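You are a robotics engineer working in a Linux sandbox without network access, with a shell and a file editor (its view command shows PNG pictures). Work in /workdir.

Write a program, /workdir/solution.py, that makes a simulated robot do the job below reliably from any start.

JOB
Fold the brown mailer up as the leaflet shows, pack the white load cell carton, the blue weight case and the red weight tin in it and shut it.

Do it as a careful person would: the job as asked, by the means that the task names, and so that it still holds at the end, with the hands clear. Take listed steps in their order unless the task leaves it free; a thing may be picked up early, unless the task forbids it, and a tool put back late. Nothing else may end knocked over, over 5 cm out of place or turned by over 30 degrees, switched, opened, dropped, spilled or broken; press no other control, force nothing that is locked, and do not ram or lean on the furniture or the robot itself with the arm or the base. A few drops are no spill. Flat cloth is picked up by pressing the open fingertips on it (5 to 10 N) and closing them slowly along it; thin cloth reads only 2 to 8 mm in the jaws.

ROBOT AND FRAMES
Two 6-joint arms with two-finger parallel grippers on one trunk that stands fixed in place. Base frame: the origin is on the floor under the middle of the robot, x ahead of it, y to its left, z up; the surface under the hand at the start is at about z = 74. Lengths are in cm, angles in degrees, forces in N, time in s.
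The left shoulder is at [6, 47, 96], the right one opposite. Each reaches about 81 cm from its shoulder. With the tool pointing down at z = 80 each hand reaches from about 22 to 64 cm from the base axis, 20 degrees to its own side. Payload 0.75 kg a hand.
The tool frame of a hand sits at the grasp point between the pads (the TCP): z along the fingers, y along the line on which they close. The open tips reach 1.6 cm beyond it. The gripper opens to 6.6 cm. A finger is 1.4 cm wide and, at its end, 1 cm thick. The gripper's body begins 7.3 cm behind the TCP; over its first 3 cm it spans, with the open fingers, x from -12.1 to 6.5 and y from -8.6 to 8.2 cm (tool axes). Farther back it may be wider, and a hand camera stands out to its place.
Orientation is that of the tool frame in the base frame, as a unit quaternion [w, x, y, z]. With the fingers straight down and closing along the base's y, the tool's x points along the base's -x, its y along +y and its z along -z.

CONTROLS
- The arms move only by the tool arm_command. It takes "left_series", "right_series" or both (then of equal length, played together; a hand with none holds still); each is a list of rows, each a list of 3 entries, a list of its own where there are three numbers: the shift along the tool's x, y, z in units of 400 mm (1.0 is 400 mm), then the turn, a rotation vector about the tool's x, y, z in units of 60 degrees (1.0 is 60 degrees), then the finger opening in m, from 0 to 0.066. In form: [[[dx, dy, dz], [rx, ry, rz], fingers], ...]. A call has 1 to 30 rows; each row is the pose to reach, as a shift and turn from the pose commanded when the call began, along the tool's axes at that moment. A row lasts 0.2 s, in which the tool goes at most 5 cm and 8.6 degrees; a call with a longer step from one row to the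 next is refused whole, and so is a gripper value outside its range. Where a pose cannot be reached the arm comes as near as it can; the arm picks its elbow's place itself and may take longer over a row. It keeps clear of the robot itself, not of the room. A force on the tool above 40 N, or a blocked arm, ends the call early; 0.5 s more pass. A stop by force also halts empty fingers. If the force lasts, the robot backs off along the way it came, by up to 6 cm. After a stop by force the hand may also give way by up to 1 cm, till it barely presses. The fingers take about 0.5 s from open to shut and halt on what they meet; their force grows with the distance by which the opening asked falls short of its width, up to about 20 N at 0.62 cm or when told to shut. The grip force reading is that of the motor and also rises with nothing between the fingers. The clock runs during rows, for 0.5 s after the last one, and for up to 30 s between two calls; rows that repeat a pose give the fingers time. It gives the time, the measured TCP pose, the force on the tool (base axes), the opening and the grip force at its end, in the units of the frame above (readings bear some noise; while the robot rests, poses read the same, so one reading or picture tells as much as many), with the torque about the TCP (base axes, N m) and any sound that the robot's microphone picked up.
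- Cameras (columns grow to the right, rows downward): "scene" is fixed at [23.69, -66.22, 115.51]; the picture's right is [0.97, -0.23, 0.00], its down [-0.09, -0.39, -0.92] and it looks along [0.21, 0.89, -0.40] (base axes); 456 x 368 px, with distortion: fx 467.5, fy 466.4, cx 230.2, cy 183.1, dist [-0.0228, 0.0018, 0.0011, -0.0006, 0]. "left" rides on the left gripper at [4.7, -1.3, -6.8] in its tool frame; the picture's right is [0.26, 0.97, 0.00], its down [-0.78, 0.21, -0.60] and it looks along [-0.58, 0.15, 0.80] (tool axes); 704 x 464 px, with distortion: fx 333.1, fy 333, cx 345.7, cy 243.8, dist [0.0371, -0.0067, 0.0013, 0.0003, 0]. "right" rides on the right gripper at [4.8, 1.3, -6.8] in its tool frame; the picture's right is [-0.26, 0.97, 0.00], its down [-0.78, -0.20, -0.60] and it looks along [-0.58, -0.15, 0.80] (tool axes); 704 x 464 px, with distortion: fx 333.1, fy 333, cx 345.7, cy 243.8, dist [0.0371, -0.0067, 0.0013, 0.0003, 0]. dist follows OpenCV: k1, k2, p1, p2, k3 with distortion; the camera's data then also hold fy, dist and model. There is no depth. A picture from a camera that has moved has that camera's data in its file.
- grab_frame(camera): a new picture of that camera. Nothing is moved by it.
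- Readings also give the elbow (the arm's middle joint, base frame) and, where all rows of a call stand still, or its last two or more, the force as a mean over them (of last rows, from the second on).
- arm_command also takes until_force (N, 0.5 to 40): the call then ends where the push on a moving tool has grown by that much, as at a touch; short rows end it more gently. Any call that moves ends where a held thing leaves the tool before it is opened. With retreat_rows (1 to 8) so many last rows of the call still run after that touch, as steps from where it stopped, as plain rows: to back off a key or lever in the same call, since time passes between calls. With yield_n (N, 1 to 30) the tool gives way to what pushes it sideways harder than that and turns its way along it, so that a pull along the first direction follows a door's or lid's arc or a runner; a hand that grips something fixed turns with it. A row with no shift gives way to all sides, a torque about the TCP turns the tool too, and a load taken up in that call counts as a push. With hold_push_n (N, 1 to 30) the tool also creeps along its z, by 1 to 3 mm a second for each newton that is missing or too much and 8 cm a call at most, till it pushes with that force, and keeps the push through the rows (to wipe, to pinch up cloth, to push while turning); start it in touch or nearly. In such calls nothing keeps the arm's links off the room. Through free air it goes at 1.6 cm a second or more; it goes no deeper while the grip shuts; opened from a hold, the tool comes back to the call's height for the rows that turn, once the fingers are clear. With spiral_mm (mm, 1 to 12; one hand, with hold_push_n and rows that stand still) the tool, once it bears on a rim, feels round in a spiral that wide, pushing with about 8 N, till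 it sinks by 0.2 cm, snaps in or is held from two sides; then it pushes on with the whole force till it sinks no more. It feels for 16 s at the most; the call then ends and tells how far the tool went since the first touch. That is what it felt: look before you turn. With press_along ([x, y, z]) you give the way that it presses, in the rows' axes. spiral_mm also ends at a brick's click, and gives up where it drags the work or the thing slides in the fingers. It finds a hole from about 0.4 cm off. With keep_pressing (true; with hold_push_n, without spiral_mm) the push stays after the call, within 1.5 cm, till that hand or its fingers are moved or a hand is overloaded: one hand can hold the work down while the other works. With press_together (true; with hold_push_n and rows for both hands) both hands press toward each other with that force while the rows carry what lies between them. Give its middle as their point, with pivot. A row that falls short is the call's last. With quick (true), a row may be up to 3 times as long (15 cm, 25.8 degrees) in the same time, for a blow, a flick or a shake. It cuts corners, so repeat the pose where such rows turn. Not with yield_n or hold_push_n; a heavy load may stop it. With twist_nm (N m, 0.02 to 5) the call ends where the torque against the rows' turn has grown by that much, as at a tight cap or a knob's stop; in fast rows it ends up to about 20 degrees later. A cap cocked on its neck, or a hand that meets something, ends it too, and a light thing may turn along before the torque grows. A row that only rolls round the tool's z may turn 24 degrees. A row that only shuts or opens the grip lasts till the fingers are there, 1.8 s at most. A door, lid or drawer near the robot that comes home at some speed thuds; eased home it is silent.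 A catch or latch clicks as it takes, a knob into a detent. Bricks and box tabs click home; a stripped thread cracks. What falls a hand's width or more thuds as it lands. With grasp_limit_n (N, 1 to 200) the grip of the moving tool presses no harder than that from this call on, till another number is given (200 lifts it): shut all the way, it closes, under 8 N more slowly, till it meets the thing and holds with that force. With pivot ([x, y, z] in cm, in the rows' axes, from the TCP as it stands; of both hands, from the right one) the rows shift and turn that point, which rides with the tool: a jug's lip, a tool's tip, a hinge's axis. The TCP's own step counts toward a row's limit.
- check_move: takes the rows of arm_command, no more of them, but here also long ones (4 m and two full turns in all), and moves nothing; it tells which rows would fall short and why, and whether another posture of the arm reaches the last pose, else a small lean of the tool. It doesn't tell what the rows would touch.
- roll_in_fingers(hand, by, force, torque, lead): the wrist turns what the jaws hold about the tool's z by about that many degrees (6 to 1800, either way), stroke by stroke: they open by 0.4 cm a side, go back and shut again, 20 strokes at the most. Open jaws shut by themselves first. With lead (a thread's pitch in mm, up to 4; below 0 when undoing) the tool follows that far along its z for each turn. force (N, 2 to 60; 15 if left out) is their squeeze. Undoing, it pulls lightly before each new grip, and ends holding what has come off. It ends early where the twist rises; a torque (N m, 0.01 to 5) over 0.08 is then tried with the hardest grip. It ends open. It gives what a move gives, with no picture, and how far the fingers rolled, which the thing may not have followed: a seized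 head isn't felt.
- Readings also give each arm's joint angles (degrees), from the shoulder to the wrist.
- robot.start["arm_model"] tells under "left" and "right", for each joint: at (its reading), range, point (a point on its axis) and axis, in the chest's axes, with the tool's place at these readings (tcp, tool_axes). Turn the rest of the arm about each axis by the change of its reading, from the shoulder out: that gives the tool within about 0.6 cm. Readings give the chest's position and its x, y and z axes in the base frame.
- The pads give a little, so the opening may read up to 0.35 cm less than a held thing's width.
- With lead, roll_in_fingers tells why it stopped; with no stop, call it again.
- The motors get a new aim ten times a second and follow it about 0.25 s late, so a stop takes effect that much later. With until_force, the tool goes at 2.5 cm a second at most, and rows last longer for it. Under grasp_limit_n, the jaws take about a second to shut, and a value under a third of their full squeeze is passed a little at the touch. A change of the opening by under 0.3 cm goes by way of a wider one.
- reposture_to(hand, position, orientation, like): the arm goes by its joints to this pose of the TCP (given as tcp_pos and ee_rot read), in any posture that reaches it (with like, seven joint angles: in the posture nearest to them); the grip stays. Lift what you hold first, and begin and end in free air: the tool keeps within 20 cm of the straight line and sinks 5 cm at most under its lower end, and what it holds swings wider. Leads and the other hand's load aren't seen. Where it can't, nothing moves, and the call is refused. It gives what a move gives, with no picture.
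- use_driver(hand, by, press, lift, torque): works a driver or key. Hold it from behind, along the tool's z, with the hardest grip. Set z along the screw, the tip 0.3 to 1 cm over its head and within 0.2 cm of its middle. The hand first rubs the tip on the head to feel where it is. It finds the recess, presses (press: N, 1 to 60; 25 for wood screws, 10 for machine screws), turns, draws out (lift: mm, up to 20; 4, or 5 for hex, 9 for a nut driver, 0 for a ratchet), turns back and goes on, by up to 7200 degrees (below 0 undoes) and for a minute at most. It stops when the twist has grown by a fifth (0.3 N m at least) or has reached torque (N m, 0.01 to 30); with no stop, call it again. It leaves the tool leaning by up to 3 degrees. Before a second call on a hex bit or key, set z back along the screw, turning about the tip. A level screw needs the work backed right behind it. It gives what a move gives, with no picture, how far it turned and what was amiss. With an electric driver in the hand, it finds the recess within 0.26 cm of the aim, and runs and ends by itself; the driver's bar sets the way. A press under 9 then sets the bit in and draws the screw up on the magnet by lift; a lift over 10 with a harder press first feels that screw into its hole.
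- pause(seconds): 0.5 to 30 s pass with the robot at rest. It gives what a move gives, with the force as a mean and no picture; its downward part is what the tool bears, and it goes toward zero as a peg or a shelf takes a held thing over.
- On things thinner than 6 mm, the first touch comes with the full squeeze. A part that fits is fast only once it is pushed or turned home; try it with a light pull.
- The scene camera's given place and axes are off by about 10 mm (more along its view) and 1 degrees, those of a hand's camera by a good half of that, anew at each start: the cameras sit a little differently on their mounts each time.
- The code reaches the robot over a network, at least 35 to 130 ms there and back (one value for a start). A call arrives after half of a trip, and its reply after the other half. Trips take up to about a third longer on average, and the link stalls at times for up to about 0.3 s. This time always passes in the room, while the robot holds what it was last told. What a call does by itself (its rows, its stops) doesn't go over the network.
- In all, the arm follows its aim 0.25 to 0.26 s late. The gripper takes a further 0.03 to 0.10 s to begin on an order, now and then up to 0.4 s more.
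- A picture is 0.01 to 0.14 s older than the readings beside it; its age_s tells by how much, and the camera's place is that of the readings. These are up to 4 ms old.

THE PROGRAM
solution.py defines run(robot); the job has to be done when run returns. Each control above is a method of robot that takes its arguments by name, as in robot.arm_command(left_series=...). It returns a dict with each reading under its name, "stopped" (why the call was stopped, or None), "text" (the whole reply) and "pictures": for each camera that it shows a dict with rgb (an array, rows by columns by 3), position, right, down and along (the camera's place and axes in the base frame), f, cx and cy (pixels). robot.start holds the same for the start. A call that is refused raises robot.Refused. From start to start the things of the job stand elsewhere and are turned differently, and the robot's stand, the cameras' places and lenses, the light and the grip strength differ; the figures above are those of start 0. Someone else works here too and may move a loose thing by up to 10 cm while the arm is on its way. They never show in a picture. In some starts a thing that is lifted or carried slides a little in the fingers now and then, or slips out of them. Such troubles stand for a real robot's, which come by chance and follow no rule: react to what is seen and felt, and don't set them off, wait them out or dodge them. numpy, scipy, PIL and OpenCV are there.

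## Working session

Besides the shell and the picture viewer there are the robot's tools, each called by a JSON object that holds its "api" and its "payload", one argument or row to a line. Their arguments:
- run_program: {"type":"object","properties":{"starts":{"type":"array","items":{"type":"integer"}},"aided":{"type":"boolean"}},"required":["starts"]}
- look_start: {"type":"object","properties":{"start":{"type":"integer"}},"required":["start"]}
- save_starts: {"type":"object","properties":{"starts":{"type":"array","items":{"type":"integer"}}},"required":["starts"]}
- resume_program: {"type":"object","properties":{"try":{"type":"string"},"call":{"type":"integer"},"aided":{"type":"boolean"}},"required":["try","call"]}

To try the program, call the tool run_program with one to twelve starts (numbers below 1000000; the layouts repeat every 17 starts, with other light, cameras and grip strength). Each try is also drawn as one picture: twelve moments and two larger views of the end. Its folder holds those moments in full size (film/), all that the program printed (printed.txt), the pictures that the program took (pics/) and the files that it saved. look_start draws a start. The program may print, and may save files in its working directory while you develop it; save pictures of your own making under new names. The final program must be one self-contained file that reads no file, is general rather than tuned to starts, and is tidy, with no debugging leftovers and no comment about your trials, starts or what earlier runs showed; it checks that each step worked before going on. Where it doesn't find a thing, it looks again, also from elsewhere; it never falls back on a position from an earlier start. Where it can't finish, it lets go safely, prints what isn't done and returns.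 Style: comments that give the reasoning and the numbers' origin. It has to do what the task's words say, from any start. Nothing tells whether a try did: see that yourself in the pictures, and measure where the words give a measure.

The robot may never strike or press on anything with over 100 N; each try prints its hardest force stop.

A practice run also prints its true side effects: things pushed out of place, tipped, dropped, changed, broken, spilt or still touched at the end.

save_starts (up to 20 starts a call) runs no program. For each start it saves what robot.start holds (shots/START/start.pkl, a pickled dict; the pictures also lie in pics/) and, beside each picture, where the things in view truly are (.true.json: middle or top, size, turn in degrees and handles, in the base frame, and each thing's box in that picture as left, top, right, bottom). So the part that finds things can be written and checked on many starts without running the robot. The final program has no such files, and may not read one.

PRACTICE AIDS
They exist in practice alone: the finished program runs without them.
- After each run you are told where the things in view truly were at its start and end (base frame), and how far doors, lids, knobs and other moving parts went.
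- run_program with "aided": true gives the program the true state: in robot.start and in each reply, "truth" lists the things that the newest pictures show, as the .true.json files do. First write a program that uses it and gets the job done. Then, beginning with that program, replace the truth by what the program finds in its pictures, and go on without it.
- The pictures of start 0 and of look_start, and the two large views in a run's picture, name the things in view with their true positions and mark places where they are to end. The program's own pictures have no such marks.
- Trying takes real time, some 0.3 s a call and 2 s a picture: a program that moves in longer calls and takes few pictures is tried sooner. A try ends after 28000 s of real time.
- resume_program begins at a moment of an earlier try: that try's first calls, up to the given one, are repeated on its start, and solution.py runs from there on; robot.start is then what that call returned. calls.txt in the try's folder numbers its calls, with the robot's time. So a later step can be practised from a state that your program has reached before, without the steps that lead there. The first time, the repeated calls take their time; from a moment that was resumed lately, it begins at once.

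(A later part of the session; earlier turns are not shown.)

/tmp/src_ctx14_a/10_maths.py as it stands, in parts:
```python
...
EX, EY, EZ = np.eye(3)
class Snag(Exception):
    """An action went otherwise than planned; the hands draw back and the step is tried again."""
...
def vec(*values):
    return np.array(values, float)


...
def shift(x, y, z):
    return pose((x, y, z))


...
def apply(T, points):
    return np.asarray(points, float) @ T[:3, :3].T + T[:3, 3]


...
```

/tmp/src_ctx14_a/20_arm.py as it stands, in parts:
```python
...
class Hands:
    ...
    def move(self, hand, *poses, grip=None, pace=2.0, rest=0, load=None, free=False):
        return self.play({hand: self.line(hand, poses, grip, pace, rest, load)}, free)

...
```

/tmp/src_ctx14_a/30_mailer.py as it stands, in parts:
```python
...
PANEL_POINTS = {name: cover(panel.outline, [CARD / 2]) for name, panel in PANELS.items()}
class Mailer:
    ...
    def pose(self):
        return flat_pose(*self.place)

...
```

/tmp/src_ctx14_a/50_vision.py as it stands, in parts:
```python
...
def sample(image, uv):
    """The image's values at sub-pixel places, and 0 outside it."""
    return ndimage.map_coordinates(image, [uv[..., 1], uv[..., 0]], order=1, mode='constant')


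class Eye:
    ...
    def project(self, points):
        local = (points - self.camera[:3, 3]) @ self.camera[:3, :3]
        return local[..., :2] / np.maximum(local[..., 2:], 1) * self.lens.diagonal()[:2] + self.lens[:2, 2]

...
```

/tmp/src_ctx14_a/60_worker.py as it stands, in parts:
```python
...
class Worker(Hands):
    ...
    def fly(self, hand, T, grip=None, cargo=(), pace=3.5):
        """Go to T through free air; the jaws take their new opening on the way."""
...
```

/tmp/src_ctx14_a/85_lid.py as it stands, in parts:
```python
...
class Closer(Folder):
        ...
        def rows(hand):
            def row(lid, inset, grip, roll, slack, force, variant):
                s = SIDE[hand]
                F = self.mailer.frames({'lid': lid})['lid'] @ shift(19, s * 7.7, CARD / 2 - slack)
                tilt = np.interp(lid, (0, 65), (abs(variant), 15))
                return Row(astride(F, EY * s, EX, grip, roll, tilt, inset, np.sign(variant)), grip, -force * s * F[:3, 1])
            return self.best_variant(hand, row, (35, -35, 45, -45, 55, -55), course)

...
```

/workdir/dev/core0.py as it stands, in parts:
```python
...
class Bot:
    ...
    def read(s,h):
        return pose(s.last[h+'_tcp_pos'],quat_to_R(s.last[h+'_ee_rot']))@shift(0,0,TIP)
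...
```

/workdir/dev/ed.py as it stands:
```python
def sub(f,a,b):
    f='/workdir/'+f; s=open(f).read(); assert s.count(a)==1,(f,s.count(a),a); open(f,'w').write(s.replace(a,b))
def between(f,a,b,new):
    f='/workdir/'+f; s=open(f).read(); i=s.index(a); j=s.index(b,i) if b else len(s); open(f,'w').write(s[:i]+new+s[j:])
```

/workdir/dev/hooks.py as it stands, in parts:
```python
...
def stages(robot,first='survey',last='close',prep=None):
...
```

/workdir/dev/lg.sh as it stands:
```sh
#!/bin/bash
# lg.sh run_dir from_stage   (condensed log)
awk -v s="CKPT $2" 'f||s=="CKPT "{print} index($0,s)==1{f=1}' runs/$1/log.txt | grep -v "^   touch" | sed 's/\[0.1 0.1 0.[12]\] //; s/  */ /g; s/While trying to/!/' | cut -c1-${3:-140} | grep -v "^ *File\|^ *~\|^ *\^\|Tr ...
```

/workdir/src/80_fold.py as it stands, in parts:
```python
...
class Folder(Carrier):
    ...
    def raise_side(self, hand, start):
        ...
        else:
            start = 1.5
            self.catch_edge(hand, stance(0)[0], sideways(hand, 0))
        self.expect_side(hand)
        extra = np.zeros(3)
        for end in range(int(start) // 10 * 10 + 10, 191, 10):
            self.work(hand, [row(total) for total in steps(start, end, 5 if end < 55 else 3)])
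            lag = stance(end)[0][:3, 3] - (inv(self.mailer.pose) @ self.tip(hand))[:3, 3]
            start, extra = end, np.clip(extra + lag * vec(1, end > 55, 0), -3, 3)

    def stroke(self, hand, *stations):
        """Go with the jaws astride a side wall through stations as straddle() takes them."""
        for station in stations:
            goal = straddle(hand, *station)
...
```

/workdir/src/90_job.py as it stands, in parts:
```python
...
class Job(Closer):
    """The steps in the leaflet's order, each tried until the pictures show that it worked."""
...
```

{"api": "run_program", "payload": {
  "starts": [130,131,137,138],
  "aided": true
}}

```text
start 130: the program ran to its end; ended at 1586 s after 643 calls; force stops 0; side effects: none; picture: runs/072_start130/film.png
truly, at the start (base frame, cm): brown mailer middle [33.1, 29.1, 74.1], turned -66.0 degrees; white load cell carton middle [32.6, 1.2, 74.8], turned 22.0 degrees; brown mailer inside top [33.5, 29.3, 74.3], turned -66.0 degrees; blue weight case middle [56.2, 10.6, 74.8], turned -21.0 degrees; red weight tin middle [43.2, -10.6, 74.8], turned 70.0 degrees; blue spacer middle [36.5, -19.0, 74.6], turned -86.0 degrees; brown mailer back wall middle [41.0, 32.6, 74.1], turned to -0.0 degrees (shut 90.0, open 0.0); thumb nut middle [44.0, -19.0, 74.7], turned 0.0 degrees; brown mailer right inner wall middle [40.5, 12.5, 74.1], turned to 0.0 degrees (shut 90.0, open 0.0); brown mailer lid middle [48.7, 35.9, 74.1], turned to -0.0 degrees (shut 90.0, open 0.0); brown mailer left back ear middle [36.4, 42.6, 74.1], turned to 0.0 degrees (shut 90.0, open 0.0); brown mailer left lid wing middle [44.8, 45.0, 74.1], turned to 0.0 degrees (shut 90.0, open 0.0); bar load cell middle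 [29.0, -23.5, 76.5], turned -90.0 degrees; brown mailer right wall top middle [39.2, 15.4, 74.1], turned to 0.0 degrees (shut 90.0, open 0.0); brown mailer right front ear middle [29.9, 15.7, 74.1], turned to -0.0 degrees (shut 90.0, open 0.0); brown mailer left outer wall middle [28.4, 39.9, 74.1], turned to -0.0 degrees (shut 90.0, open 0.0)
truly, at the end (base frame, cm): brown mailer middle [35.8, 2.5, 74.1], turned -84.0 degrees; balance base middle [36.5, -47.0, 76.8], turned -90.0 degrees; pan pad middle [51.5, -41.5, 74.9], turned -90.0 degrees; blue spacer middle [36.5, -27.5, 74.6], turned -95.0 degrees; pan pad middle [52.1, -46.5, 74.9], turned -90.0 degrees; pan pad middle [52.1, -36.5, 74.9], turned -90.0 degrees; display module middle [52.0, -54.8, 75.1], turned -90.0 degrees; thumb nut middle [44.0, -27.0, 74.7], turned 0.0 degrees; bar load cell middle [29.0, -23.5, 76.5], turned -90.0 degrees; pan pad middle [51.5, -31.5, 74.9], turned -90.0 degrees; pan carrier middle [32.5, -69.5, 74.8], turned -85.0 degrees; blue spacer middle [36.5, -19.0, 74.6], turned -86.0 degrees; bubble level middle [51.5, -25.5, 74.8], turned -90.0 degrees; thumb nut middle [44.0, -19.0, 74.7], turned 0.0 degrees; round pan middle [49.0, -70.5, 75.3], turned 0.0 degrees; brown mailer left wall top middle [35.0, 11.0, 80.0], turned to 83.9 degrees (shut 90.0, open 0.0)
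truly, parts that move: brown mailer back wall turns from 90 (shut) to 0 (open) degrees: -0 at the start, -0.1 to 161 on the way, 88.4 at the end; brown mailer right inner wall turns from 90 (shut) to 0 (open) degrees: 0 at the start, 0 to 109.6 on the way, 92.4 at the end; brown mailer lid turns from 90 (shut) to 0 (open) degrees: -0 at the start, -90.4 to 94 on the way, 94 at the end; brown mailer left back ear turns from 90 (shut) to 0 (open) degrees: 0 at the start, -78.5 to 150.5 on the way, 89.5 at the end; brown mailer left lid wing turns from 90 (shut) to 0 (open) degrees: 0 at the start, -4.7 to 120.1 on the way, 88.9 at the end; brown mailer right wall top turns from 90 (shut) to 0 (open) degrees: 0 at the start, 0 to 99.1 on the way, 86.8 at the end; brown mailer right front ear turns from 90 (shut) to 0 (open) degrees: -0 at the start, -22.3 to 149.5 on the way, 89.5 at the end; brown mailer left outer wall turns from 90 (shut) to 0 (open) degrees: -0 at the start, -0 to 90.5 on the way, 89.5 at the end
94
CKPT close 643 t 1586 pics 90 cpu 159
ALL DONE
real 1682

start 131: the program ran to its end; ended at 1571 s after 643 calls; force stops 0; side effects: none; picture: runs/072_start131/film.png
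truly, at the start (base frame, cm): brown mailer middle [35.0, 32.6, 74.1], turned -122.0 degrees; white load cell carton middle [47.3, -9.5, 74.8], turned 36.0 degrees; brown mailer inside top [35.4, 32.4, 74.3], turned -122.0 degrees; blue weight case middle [28.9, -9.1, 74.8], turned 147.0 degrees; red weight tin middle [37.0, 0.9, 74.8], turned -141.0 degrees; blue spacer middle [36.5, -19.0, 74.6], turned -86.0 degrees; thumb nut middle [44.0, -19.0, 74.7], turned 0.0 degrees; bar load cell middle [29.0, -23.5, 76.5], turned -90.0 degrees; brown mailer right lid wing middle [44.2, 15.2, 74.1], turned to 0.0 degrees (shut 90.0, open 0.0); overload stop middle [51.5, -19.0, 74.6], turned -90.0 degrees; brown mailer right back ear middle [36.3, 18.8, 74.1], turned to 0.0 degrees (shut 90.0, open 0.0); brown mailer right inner wall middle [25.4, 17.2, 74.1], turned to 0.0 degrees (shut 90.0, open 0.0); blue spacer middle [36.5, -27.5, 74.6], turned -95.0 degrees; thumb nut middle [44.0, -27.0, 74.7], turned 0.0 degrees; brown mailer front wall middle [27.8, 37.2, 74.1], turned to 0.0 degrees (shut 90.0, open 0.0); brown mailer right wall top middle [27.1, 19.9, 74.1], turned to 0.0 degrees (shut 90.0, open 0.0)
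truly, at the end (base frame, cm): brown mailer middle [35.2, 2.3, 74.1], turned -84.0 degrees; balance base middle [36.5, -47.0, 76.8], turned -90.0 degrees; pan pad middle [51.5, -41.5, 74.9], turned -90.0 degrees; blue spacer middle [36.5, -27.5, 74.6], turned -95.0 degrees; pan pad middle [52.1, -46.5, 74.9], turned -90.0 degrees; pan pad middle [52.1, -36.5, 74.9], turned -90.0 degrees; display module middle [52.0, -54.8, 75.1], turned -90.0 degrees; thumb nut middle [44.0, -27.0, 74.7], turned 0.0 degrees; bar load cell middle [29.0, -23.5, 76.5], turned -90.0 degrees; pan pad middle [51.5, -31.5, 74.9], turned -90.0 degrees; pan carrier middle [32.5, -69.5, 74.8], turned -85.0 degrees; blue spacer middle [36.5, -19.0, 74.6], turned -86.0 degrees; bubble level middle [51.5, -25.5, 74.8], turned -90.0 degrees; thumb nut middle [44.0, -19.0, 74.7], turned 0.0 degrees; round pan middle [49.0, -70.5, 75.3], turned 0.0 degrees; brown mailer left wall top middle [34.3, 10.7, 80.0], turned to 83.8 degrees (shut 90.0, open 0.0)
truly, parts that move: brown mailer right lid wing turns from 90 (shut) to 0 (open) degrees: 0 at the start, -0.4 to 121.1 on the way, 88.9 at the end; brown mailer right back ear turns from 90 (shut) to 0 (open) degrees: 0 at the start, -69.8 to 146.1 on the way, 89.5 at the end; brown mailer right inner wall turns from 90 (shut) to 0 (open) degrees: 0 at the start, 0 to 109.9 on the way, 93.6 at the end; brown mailer front wall turns from 90 (shut) to 0 (open) degrees: 0 at the start, 0 to 145.7 on the way, 86.5 at the end; brown mailer right wall top turns from 90 (shut) to 0 (open) degrees: 0 at the start, 0 to 100.1 on the way, 85.6 at the end; brown mailer left front ear turns from 90 (shut) to 0 (open) degrees: -0 at the start, -9.2 to 145.8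 on the way, 89.5 at the end; brown mailer left outer wall turns from 90 (shut) to 0 (open) degrees: -0 at the start, -0 to 90.5 on the way, 89.5 at the end; brown mailer left wall top turns from 90 (shut) to 0 (open) degrees: 0 at the start, 0 to 98.3 on the way, 83.8 at the end
94
CKPT close 643 t 1571 pics 94 cpu 161
ALL DONE
real 1674

start 137: the program ran to its end; ended at 1644 s after 683 calls; force stops 1, the hardest at 40 N; side effects: none; picture: runs/072_start137/film.png
truly, at the start (base frame, cm): brown mailer middle [32.2, 25.6, 74.1], turned -75.0 degrees; white load cell carton middle [30.0, -4.3, 74.8], turned -142.0 degrees; brown mailer inside top [32.6, 25.7, 74.3], turned -75.0 degrees; blue weight case middle [40.8, -5.8, 74.8], turned 138.0 degrees; red weight tin middle [45.9, 5.7, 74.8], turned 113.0 degrees; brown mailer right inner wall middle [36.8, 8.0, 74.1], turned to 0.0 degrees (shut 90.0, open 0.0); brown mailer right front ear middle [26.9, 12.8, 74.1], turned to -0.0 degrees (shut 90.0, open 0.0); brown mailer right wall top middle [36.0, 11.1, 74.1], turned to 0.0 degrees (shut 90.0, open 0.0); brown mailer right outer wall middle [35.2, 14.2, 74.1], turned to -0.0 degrees (shut 90.0, open 0.0); blue spacer middle [36.5, -19.0, 74.6], turned -86.0 degrees; brown mailer right back ear middle [43.1, 17.1, 74.1], turned to 0.0 degrees (shut 90.0, open 0.0); bar load cell middle [29.0, -23.5, 76.5], turned -90.0 degrees; brown mailer front wall middle [23.9, 23.4, 74.1], turned to 0.0 degrees (shut 90.0, open 0.0); thumb nut middle [44.0, -19.0, 74.7], turned 0.0 degrees; brown mailer left back ear middle [37.5, 38.4, 74.1], turned to 0.0 degrees (shut 90.0, open 0.0); brown mailer left lid wing middle [46.1, 39.5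, 74.1], turned to 0.0 degrees (shut 90.0, open 0.0)
truly, at the end (base frame, cm): brown mailer middle [35.4, 2.9, 74.1], turned -85.0 degrees; balance base middle [36.5, -47.0, 76.8], turned -90.0 degrees; blue spacer middle [36.5, -27.5, 74.6], turned -95.0 degrees; pan pad middle [51.5, -41.5, 74.9], turned -90.0 degrees; pan pad middle [52.1, -46.5, 74.9], turned -90.0 degrees; pan pad middle [52.1, -36.5, 74.9], turned -90.0 degrees; thumb nut middle [44.0, -27.0, 74.7], turned 0.0 degrees; bar load cell middle [29.0, -23.5, 76.5], turned -90.0 degrees; display module middle [52.0, -54.8, 75.1], turned -90.0 degrees; pan pad middle [51.5, -31.5, 74.9], turned -90.0 degrees; pan carrier middle [32.5, -69.5, 74.8], turned -85.0 degrees; blue spacer middle [36.5, -19.0, 74.6], turned -86.0 degrees; bubble level middle [51.5, -25.5, 74.8], turned -90.0 degrees; thumb nut middle [44.0, -19.0, 74.7], turned 0.0 degrees; brown mailer left wall top middle [34.7, 11.3, 80.0], turned to 83.7 degrees (shut 90.0, open 0.0); round pan middle [49.0, -70.5, 75.3], turned 0.0 degrees
truly, parts that move: brown mailer right inner wall turns from 90 (shut) to 0 (open) degrees: 0 at the start, 0 to 108.3 on the way, 94.4 at the end; brown mailer right front ear turns from 90 (shut) to 0 (open) degrees: -0 at the start, -23.4 to 150.2 on the way, 89.5 at the end; brown mailer right wall top turns from 90 (shut) to 0 (open) degrees: 0 at the start, 0 to 98.1 on the way, 84.8 at the end; brown mailer right outer wall turns from 90 (shut) to 0 (open) degrees: -0 at the start, -0 to 90.5 on the way, 89.5 at the end; brown mailer right back ear turns from 90 (shut) to 0 (open) degrees: 0 at the start, -78.6 to 148.9 on the way, 89.5 at the end; brown mailer front wall turns from 90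 (shut) to 0 (open) degrees: 0 at the start, 0 to 146.5 on the way, 86.9 at the end; brown mailer left back ear turns from 90 (shut) to 0 (open) degrees: 0 at the start, -78.6 to 149.7 on the way, 89.5 at the end; brown mailer left lid wing turns from 90 (shut) to 0 (open) degrees: 0 at the start, -5.1 to 118.6 on the way, 88.9 at the end
94
CKPT close 683 t 1644 pics 86 cpu 157
ALL DONE
real 1735

start 138: the program ran to its end; ended at 1579 s after 637 calls; force stops 0; side effects: none; picture: runs/072_start138/film.png
truly, at the start (base frame, cm): brown mailer middle [35.5, 30.7, 74.1], turned -105.0 degrees; white load cell carton middle [57.3, 8.0, 74.8], turned -110.0 degrees; brown mailer inside top [35.9, 30.6, 74.3], turned -105.0 degrees; blue weight case middle [28.6, -8.8, 74.8], turned 27.0 degrees; red weight tin middle [43.5, -1.4, 74.8], turned -45.0 degrees; brown mailer left outer wall middle [38.7, 42.0, 74.1], turned to -0.0 degrees (shut 90.0, open 0.0); brown mailer left wall top middle [39.5, 45.1, 74.1], turned to 0.0 degrees (shut 90.0, open 0.0); brown mailer left back ear middle [46.6, 39.0, 74.1], turned to 0.0 degrees (shut 90.0, open 0.0); brown mailer left inner wall middle [40.4, 48.2, 74.1], turned to 0.0 degrees (shut 90.0, open 0.0); brown mailer left front ear middle [30.3, 43.5, 74.1], turned to -0.0 degrees (shut 90.0, open 0.0); brown mailer back wall middle [43.8, 28.4, 74.1], turned to -0.0 degrees (shut 90.0, open 0.0); brown mailer left lid wing middle [54.6, 35.6, 74.1], turned to 0.0 degrees (shut 90.0, open 0.0); brown mailer front wall middle [27.3, 32.9, 74.1], turned to 0.0 degrees (shut 90.0, open 0.0); brown mailer lid middle [51.9, 26.2, 74.1], turned to -0.0 degrees (shut 90.0, open 0.0); brown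 mailer right inner wall middle [30.7, 13.1, 74.1], turned to 0.0 degrees (shut 90.0, open 0.0); brown mailer right wall top middle [31.6, 16.2, 74.1], turned to 0.0 degrees (shut 90.0, open 0.0)
truly, at the end (base frame, cm): brown mailer middle [35.3, 2.6, 74.1], turned -85.0 degrees; balance base middle [36.5, -47.0, 76.8], turned -90.0 degrees; blue spacer middle [36.5, -27.5, 74.6], turned -95.0 degrees; pan pad middle [51.5, -41.5, 74.9], turned -90.0 degrees; pan pad middle [52.1, -46.5, 74.9], turned -90.0 degrees; pan pad middle [52.1, -36.5, 74.9], turned -90.0 degrees; display module middle [52.0, -54.8, 75.1], turned -90.0 degrees; bar load cell middle [29.0, -23.5, 76.5], turned -90.0 degrees; pan pad middle [51.5, -31.5, 74.9], turned -90.0 degrees; pan carrier middle [32.5, -69.5, 74.8], turned -85.0 degrees; blue spacer middle [36.5, -19.0, 74.6], turned -86.0 degrees; thumb nut middle [44.0, -19.0, 74.7], turned 0.0 degrees; round pan middle [49.0, -70.5, 75.3], turned 0.0 degrees; brown mailer left wall top middle [34.5, 11.1, 80.0], turned to 83.9 degrees (shut 90.0, open 0.0); balance leaflet middle [70.4, -47.0, 87.3], turned -90.0 degrees; overload stop middle [51.5, -19.0, 74.6], turned -90.0 degrees
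truly, parts that move: brown mailer left outer wall turns from 90 (shut) to 0 (open) degrees: -0 at the start, -0 to 90.5 on the way, 89.5 at the end; brown mailer left wall top turns from 90 (shut) to 0 (open) degrees: 0 at the start, 0 to 98.7 on the way, 83.9 at the end; brown mailer left back ear turns from 90 (shut) to 0 (open) degrees: 0 at the start, -76.9 to 151.5 on the way, 89.5 at the end; brown mailer left inner wall turns from 90 (shut) to 0 (open) degrees: 0 at the start, 0 to 109.9 on the way, 95.3 at the end; brown mailer left front ear turns from 90 (shut) to 0 (open) degrees: -0 at the start, -10.6 to 149.2 on the way, 89.5 at the end; brown mailer back wall turns from 90 (shut) to 0 (open) degrees: -0 at the start, -0.1 to 160.5 on the way, 88.8 at the end; brown mailer left lid wing turns from 90 (shut) to 0 (open) degrees: 0 at the start, -5.8 to 122.3 on the way, 88.9 at the end; brown mailer front wall turns from 90 (shut) to 0 (open) degrees: 0 at the start, 0 to 146.6 on the way, 86.9 at the end
89
CKPT close 637 t 1579 pics 87 cpu 140
ALL DONE
real 1657
```

```bash
cd /workdir; cat src/[0-9]*.py > solution.py; for k in 130 131 137 138; do echo == $k; grep "make_way\|While\|FORCE\|click\|slipped" runs/072_start$k/log.txt | cut -c1-150; done; dev/lg.sh 072_start130 make_room 110 | sed -n 1,8p; dev/lg.sh 072_start137 ears 150 | sed -n 1,22p
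```

```text
== 130
   make_way right [42.6  5.8 -1. ] -> [41.2  6.9 -0.2]
   !! 394 ['heard: click, click']
   make_way left [41.2  5.8  0.7] -> [41.2  5.8  0.7]
   !! 445 ['heard: click, click']
== 131
   make_way right [42.6  5.5  1.4] -> [40.6  7.2  2.3]
   !! 390 ['heard: click, click']
   make_way left [41.3  6.2  3. ] -> [41.3  6.2  3. ]
   !! 440 ['heard: click, click']
While trying to pack the blue weight case: the blue weight case has moved.
== 137
   make_way right [42.1  5.7  0.4] -> [40.5  7.2  0.7]
   !! 388 ['row 4 (right hand): FORCE at 40 N ']
While trying to lock the right wall: stopped in row 4 (right hand): the force on the tool passed its limit at 40 N (the readings are from after the st
   make_way right [39.8  7.9  1.2] -> [39.8  7.9  1.2]
   !! 451 ['heard: click, click']
   make_way left [40.   7.2  1.9] -> [40.   7.2  1.9]
   !! 501 ['heard: click, click']
== 138
   make_way right [42.1  6.1  0.7] -> [40.4  7.2  0.7]
   !! 393 ['heard: click, click']
   make_way left [39.9  5.8  1.4] -> [39.9  5.8  1.4]
   !! 443 ['heard: click, click']
The white load cell carton slipped out of the fingers; looking for it.
 214 #103 look l [0.97] [36.6 8.4 24.3] [-0.4 0. 0.3] 
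 241 #118 look r [0.98] [36. 9.4 1.7] [-0.4 0.1 0.7] 
 259 #128 look l [0.98] [35.9 6.5 1.7] [-0.4 0. 0.7] 
CKPT place_blank 128 t 259 pics 31 cpu 30
CKPT regauge 146 t 299 pics 39 cpu 36
 313 #153 look l [0.84] [36.1 6.7 1.9] [-0.3 0.1 -0.1] 
 345 #175 look l [0.71] [36.3 7.1 -0.4] [-0.4 0.1 -0.4] Lwing 49(1)/50
 357 #183 look l [0.94] [36.3 7.3 -0.9] [-0.4 0.2 0.1] Lwing 49(2)
 783 #341 look r [0.95] [40.5 7.2 0.7] [ 0.2 -0.1 -0.3] Lfear 90/84
 make_way right [42.1 5.7 0.4] -> [40.5 7.2 0.7]
 !! 388 ['row 4 (right hand): FORCE at 40 N ']
! lock the right wall: stopped in row 4 (right hand): the force on the tool passed its limit at 40 N (the readings are from after the stop); the comma
 878 #395 look r [0.86] [39.8 7.9 1. ] [ 0.2 -0.2 0. ] Rfear 89/71 Rbear 90/72 Router 2/0 Rtop 4/0 Rinner 4/0
 896 #402 look r [0.87] [39.8 7.9 1.2] [ 0.2 -0.2 0.2] Rfear 88/71 Rbear 90/72
 make_way right [39.8 7.9 1.2] -> [39.8 7.9 1.2]
 !! 446 ['row 4 (right hand): left; the comm']
 !! 451 ['heard: click, click']
 994 #457 look r [0.87] [40. 7.4 1.6] [ 0.3 -0.2 -0.4] Router 90/90 Rtop 72/84 Rinner 97/95
 1004 #462 look l [0.81] [40. 7.2 1.9] [ 0.3 -0.1 -0.1] 
 make_way left [40. 7.2 1.9] -> [40. 7.2 1.9]
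 !! 501 ['heard: click, click']
 1076 #506 look l [0.9] [40.1 7.5 2.1] [ 0.2 -0.1 0.1] Louter 90/90 Ltop 83/84 Linner 97/96
CKPT sides 506 t 1076 pics 59 cpu 102
 1101 #515 look l [0.87] [34.2 -0.7 -0.1] [ 0.4 -0.2 -0.1] lid -53(1)/-51
CKPT place_box 515 t 1101 pics 60 cpu 104
 carry white left lean 0 skew 0 w 3.4 [ 37.9 48.9 120.6] -> [34.6 2.9] 0
 found [34.8 3.3 0.4] err[ 0.2 -0.2] blue [56. 
 1135 #533 look l [0.81] [34.1 -0.3 -0.3] [ 0.3 -0.4 -0.3] 
 carry blue left lean 0 skew 0 w 5.6 [56. 44.7 -0. ] -> [36.6 -2.9] -90
 found [36.8 -2.9 88.8] err[ 0.3 -0.3] red [46.9 4
```

```bash
cd /workdir; sed -n 338,390p runs/072_start137/calls.txt | awk '{printf "%s:%s:%s ", $1,$2,substr($4,1,1)}'; echo; grep -A12 "make_way right" runs/072_start137/log.txt | head -14 | cut -c1-120; echo; sed -n 338,396p runs/072_start138/calls.txt | awk '{printf "%s:%s:%s ", $1,$2,substr($4,1,1)}'; grep -A4 "make_way right" runs/072_start138/log.txt | cut -c1-120; ls runs/072_start137/film; grep "CKPT ears" runs/072_start13*/log.txt
```

```text
338:775.6:g 339:781.2:a 340:783.3:a 341:783.3:g 342:787.3:a 343:788.5:a 344:791.5:a 345:793.2:a 346:794.6:a 347:795.8:a 348:798.8:a 349:800.6:a 350:806.2:a 351:807.4:a 352:808.7:a 353:809.7:a 354:811.0:a 355:812.4:a 356:813.6:a 357:816.2:a 358:817.7:a 359:819.3:a 360:820.9:a 361:822.5:a 362:824.1:a 363:825.2:a 364:826.5:a 365:827.7:a 366:828.9:a 367:830.0:a 368:831.7:a 369:833.4:a 370:835.1:a 371:836.2:a 372:838.0:a 373:839.7:a 374:841.4:a 375:842.5:a 376:843.7:a 377:845.6:a 378:847.2:a 379:851.8:a 380:853.2:a 381:855.1:a 382:857.0:a 383:858.3:a 384:859.7:a 385:861.7:a 386:863.0:a 387:864.4:a 388:865.9:a 389:867.9:a 390:869.9:a 
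   make_way right [42.1  5.7  0.4] -> [40.5  7.2  0.7]
   touch r rise -0.14 e [-0.1 -0.3 -0. ] Fz 11
   !! 388 ['row 4 (right hand): FORCE at 40 N ']
While trying to lock the right wall: stopped in row 4 (right hand): the force on the tool passed its limit at 40 N (the 
   878 #395 look r [0.86] [0.1 0.1 0.2] [39.8  7.9  1. ] [ 0.2 -0.2  0. ] Rfear 89/71 Rbear 90/72 Router 2/0 Rtop 4/0 Ri
   touch l rise -0.24 e [-0.1  0.2 -0. ] Fz 20
   896 #402 look r [0.87] [0.1 0.1 0.2] [39.8  7.9  1.2] [ 0.2 -0.2  0.2] Rfear 88/71 Rbear 90/72
   make_way right [39.8  7.9  1.2] -> [39.8  7.9  1.2]
   touch r rise -0.16 e [-0.2 -0.4  0. ] Fz 14
   !! 446 ['row 4 (right hand): left; the comm']
   !! 451 ['heard: click, click']
   994 #457 look r [0.87] [0.1 0.1 0.2] [40.   7.4  1.6] [ 0.3 -0.2 -0.4] Router 90/90 Rtop 72/84 Rinner 97/95
  1004 #462 look l [0.81] [0.1 0.1 0.2] [40.   7.2  1.9] [ 0.3 -0.1 -0.1] 
   make_way left [40.   7.2  1.9] -> [40.   7.2  1.9]

338:797.0:p 339:800.0:a 340:801.8:a 341:804.3:a 342:804.4:g 343:809.5:a 344:811.5:a 345:811.6:g 346:815.6:a 347:816.8:a 348:819.8:a 349:821.6:a 350:823.0:a 351:824.2:a 352:827.3:a 353:829.1:a 354:834.7:a 355:836.0:a 356:837.4:a 357:838.4:a 358:840.0:a 359:841.4:a 360:842.6:a 361:844.0:a 362:846.6:a 363:848.4:a 364:850.0:a 365:851.7:a 366:853.4:a 367:855.0:a 368:856.2:a 369:857.4:a 370:858.6:a 371:859.8:a 372:861.0:a 373:862.8:a 374:864.0:a 375:865.2:a 376:866.4:a 377:868.1:a 378:869.6:a 379:871.4:a 380:872.5:a 381:873.8:a 382:875.2:a 383:876.8:a 384:881.0:a 385:882.5:a 386:884.4:a 387:886.4:a 388:887.8:a 389:889.7:a 390:891.1:a 391:892.5:a 392:893.9:a 393:895.8:a 394:897.7:a 395:899.1:a 396:901.1:a    make_way right [42.1  6.1  0.7] -> [40.4  7.2  0.7]
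   touch r rise -0.19 e [-0.2 -0.4  0. ] Fz 14
   !! 393 ['heard: click, click']
   904 #398 look r [0.82] [0.1 0.1 0.2] [39.8  6.1  1.1] [ 0.  -0.2  0.1] Router 89/90 Rtop 74/83 Rinner 97/96
   916 #403 look l [0.81] [0.1 0.1 0.2] [39.9  5.8  1.4] [ 0.1 -0.2  0.4] 
00_0s.png
01_42s.png
02_98s.png
03_165s.png
04_231s.png
05_362s.png
06_519s.png
07_810s.png
08_954s.png
09_1113s.png
10_1406s.png
11_1644s.png
runs/072_start130/log.txt:CKPT ears 344 t 783 pics 55 cpu 82
runs/072_start131/log.txt:CKPT ears 340 t 786 pics 54 cpu 85
runs/072_start137/log.txt:CKPT ears 338 t 776 pics 53 cpu 78
runs/072_start138/log.txt:CKPT ears 342 t 804 pics 53 cpu 76
```

```bash
cd /workdir; grep -n "PANEL_POINTS =" -B8 -A3 src/30_mailer.py; python - <<'E'
exec(open('/workdir/dev/ed.py').read())
sub('src/80_fold.py','''            start, extra = end, np.clip(extra + lag * vec(1, end > 55, 0), -3, 3)
''','''            start, extra = end, np.clip(extra + lag * vec(1, end > 55, 0), -3, 3)
        view = self.picture(hand)  # the mat has to show where the flap lay, or the next stroke would land on the ears
        if sample(view.card - view.mat, view.project(apply(self.mailer.pose, PANEL_POINTS[f'{hand} inner']))).mean() > 0.25:
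            raise Snag(f'the {hand} flap has slipped off the finger')
''')
E
dev/b.sh runs/072_start138/ck_ears.pkl <<'E'
_ce=Job.catch_edge; N=[0]
def catch_edge(w,h,T,o):
    N[0]+=1
    if N[0]%2: w.fly(h,w.mailer.pose@shift(*(o*0.7+EZ*4))@T,0); w.move(h,w.mailer.pose@shift(*(o*0.5+EZ*1))@T); w.skip=True
    else: _ce(w,h,T,o)
Job.catch_edge=catch_edge
_wk=Job.work
def work(w,h,rows):
    if w.__dict__.get('skip'):
        if rows[-1].pose[2,3]<2.5: return True
        w.skip=False
    return _wk(w,h,rows)
Job.work=work
_pic=Job.picture
def picture(w,h):
    v=_pic(w,h)
    if traceback.extract_stack()[-2].name=='raise_side':
        uv=v.project(apply(w.mailer.pose,PANEL_POINTS[h+' inner'])); print('   FLAP',h,w.robot.n,sample(v.card,uv).mean().round(2),sample(v.mat,uv).mean().round(2),w.robot.ang.get(h+' outer'))
    return v
Job.picture=picture
def run(robot): stages(robot,'sides','sides')
E
```

```text
63-def cover(outline, heights, spacing=0.8):
64-    """Points spread over a polygon at each of the heights."""
65-    grid = itertools.product(*[np.arange(low, high, spacing) for low, high in zip(outline.min(0), outline.max(0))])
66-    inside = [p for p in grid if cv2.pointPolygonTest(outline.astype(np.float32), p, False) > 0]
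67-    points = np.vstack([outline, along_outline(outline, spacing)[0], *inside])
68-    return np.vstack([np.c_[points, np.full(len(points), z)] for z in heights])
69-
70-
71:PANEL_POINTS = {name: cover(panel.outline, [CARD / 2]) for name, panel in PANELS.items()}
72-
73-
74-class Mailer:
runs/072_start138/ck_ears.pkl resume at 342
```

{"api": "resume_program", "payload": {
  "try": "072_start138",
  "call": 342,
  "aided": true
}}

```text
start 138: the program ran to its end; ended at 1121 s after 177 calls; force stops 0; side effects: none; picture: runs/073_start138/film.png
truly, at the start (base frame, cm): brown mailer middle [35.5, 30.7, 74.1], turned -105.0 degrees; white load cell carton middle [57.3, 8.0, 74.8], turned -110.0 degrees; brown mailer inside top [35.9, 30.6, 74.3], turned -105.0 degrees; blue weight case middle [28.6, -8.8, 74.8], turned 27.0 degrees; red weight tin middle [43.5, -1.4, 74.8], turned -45.0 degrees; brown mailer left outer wall middle [38.7, 42.0, 74.1], turned to -0.0 degrees (shut 90.0, open 0.0); brown mailer left wall top middle [39.5, 45.1, 74.1], turned to 0.0 degrees (shut 90.0, open 0.0); brown mailer left back ear middle [46.6, 39.0, 74.1], turned to 0.0 degrees (shut 90.0, open 0.0); brown mailer left inner wall middle [40.4, 48.2, 74.1], turned to 0.0 degrees (shut 90.0, open 0.0); brown mailer left front ear middle [30.3, 43.5, 74.1], turned to -0.0 degrees (shut 90.0, open 0.0); brown mailer back wall middle [43.8, 28.4, 74.1], turned to -0.0 degrees (shut 90.0, open 0.0); brown mailer left lid wing middle [54.6, 35.6, 74.1], turned to 0.0 degrees (shut 90.0, open 0.0); brown mailer front wall middle [27.3, 32.9, 74.1], turned to 0.0 degrees (shut 90.0, open 0.0); brown mailer lid middle [51.9, 26.2, 74.1], turned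 to -0.0 degrees (shut 90.0, open 0.0); brown mailer right inner wall middle [30.7, 13.1, 74.1], turned to 0.0 degrees (shut 90.0, open 0.0); brown mailer right wall top middle [31.6, 16.2, 74.1], turned to 0.0 degrees (shut 90.0, open 0.0)
truly, at the end (base frame, cm): brown mailer middle [39.7, 7.1, 74.1], turned -88.0 degrees; white load cell carton middle [59.1, 46.2, 74.8], turned -34.0 degrees; brown mailer inside top [40.1, 7.1, 74.3], turned -88.0 degrees; blue weight case middle [30.7, 55.4, 74.8], turned 120.0 degrees; red weight tin middle [49.7, 53.8, 74.8], turned 15.0 degrees; brown mailer tuck flap middle [55.9, 7.6, 88.5], turned to 0.0 degrees (shut 90.0, open 0.0); brown mailer left lid wing middle [49.2, 17.2, 83.8], turned to 9.3 degrees (shut 90.0, open 0.0); brown mailer lid middle [49.7, 7.4, 83.4], turned to -49.7 degrees (shut 90.0, open 0.0); brown mailer left wall top middle [39.4, 15.6, 80.0], turned to 84.3 degrees (shut 90.0, open 0.0); brown mailer left inner wall middle [39.4, 15.2, 77.2], turned to 94.9 degrees (shut 90.0, open 0.0); brown mailer right lid wing middle [50.1, -2.4, 83.5], turned to 0.2 degrees (shut 90.0, open 0.0); brown mailer back wall middle [45.4, 7.3, 77.1], turned to 89.1 degrees (shut 90.0, open 0.0); brown mailer left outer wall middle [39.4, 15.9, 77.1], turned to 89.5 degrees (shut 90.0, open 0.0); brown mailer right wall top middle [40.0, -1.4, 80.0], turned to 84.7 degrees (shut 90.0, open 0.0); brown mailer front wall middle [34.0, 6.9, 77.0], turned to 89.4 degrees (shut 90.0, open 0.0); brown mailer right back ear middle [43.2, -1.3, 77.0], turned to 89.5 degrees (shut 90.0, open 0.0)
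truly, parts that move: brown mailer left outer wall turns from 90 (shut) to 0 (open) degrees: -0 at the start, -0 to 90.5 on the way, 89.5 at the end; brown mailer left wall top turns from 90 (shut) to 0 (open) degrees: 0 at the start, 0 to 98.3 on the way, 84.3 at the end; brown mailer left back ear turns from 90 (shut) to 0 (open) degrees: 0 at the start, -73.3 to 152.7 on the way, 89.5 at the end; brown mailer left inner wall turns from 90 (shut) to 0 (open) degrees: 0 at the start, 0 to 110.2 on the way, 94.9 at the end; brown mailer left front ear turns from 90 (shut) to 0 (open) degrees: -0 at the start, -10.7 to 153.1 on the way, 89.5 at the end; brown mailer back wall turns from 90 (shut) to 0 (open) degrees: -0 at the start, -0.1 to 159.3 on the way, 89.1 at the end; brown mailer left lid wing turns from 90 (shut) to 0 (open) degrees: 0 at the start, -6.2 to 90.9 on the way, 9.3 at the end; brown mailer front wall turns from 90 (shut) to 0 (open) degrees: 0 at the start, 0 to 146.7 on the way, 89.4 at the end
   805 #345 look r [0.95] [0.1 0.1 0.2] [40.4  7.7  0.5] [-0.   0.1  0.5] 
   FLAP right 370 0.44 0.09 0.0
While trying to lock the right wall: the right flap has slipped off the finger.
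   859 #376 look r [0.84] [0.1 0.1 0.2] [39.8  7.2  2.7] [ 0.  -0.  -0.3] Router 1 Rtop 1 Rinner 1
   touch l rise -0.26 e [-0.1  0.1 -0.1] Fz 18
   874 #383 look r [0.85] [0.1 0.1 0.2] [39.8  7.2  2.9] [ 0.   0.  -0.1] 
   touch r rise -0.19 e [-0.2 -0.2  0. ] Fz 11
   FLAP right 419 0.01 0.53 90.4
   !! 431 ['heard: click, click']
   971 #436 look r [0.8] [0.1 0.1 0.2] [39.9  7.   2.5] [-0.   0.1  0.5] Router 89/90 Rtop 72/83 Rinner 97/96
   982 #441 look l [0.88] [0.1 0.1 0.2] [39.8  6.8  2.3] [-0.1  0.   0.3] 
   FLAP left 458 0.62 0.0 -0.0
While trying to lock the left wall: the left flap has slipped off the finger.
  1017 #464 look l [0.9] [0.1 0.1 0.2] [39.2  7.4  2.4] [-0.  -0.1  0.4] Louter 4 Ltop -2 Linner -1
  1034 #470 look l [0.77] [0.1 0.1 0.2] [39.2  7.1  2.5] [ 0.1 -0.   0.5] 
   touch l rise -0.24 e [-0.2  0.2  0. ] Fz 14
   FLAP left 499 0.05 0.49 90.4
   !! 512 ['heard: click, click']
  1121 #519 look ll [0.71, 0.77] [0.1 0.1 0.2] [39.3  7.   2.1] [-0.4 -0.1  0.1] Louter 89/90 Ltop 63/84 Linner 97/95
CKPT sides 519 t 1121 pics 13 cpu 44
real 320 pic time 15
```

```bash
cd /workdir; python - <<'E'
exec(open('/workdir/dev/ed.py').read())
sub('src/80_fold.py','''        if sample(view.card - view.mat, view.project(apply(self.mailer.pose, PANEL_POINTS[f'{hand} inner']))).mean() > 0.25:
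''','''        uv = view.project(apply(self.mailer.pose, PANEL_POINTS[f'{hand} inner']))
        if sample(view.card - view.mat, uv).mean() > 0.1:
''')
E
cat src/[0-9]*.py > solution.py; python -c "import solution"; awk 'length>124' solution.py | head; cp -r src /tmp/src_ctx14_b
```

```text
(no output)
```

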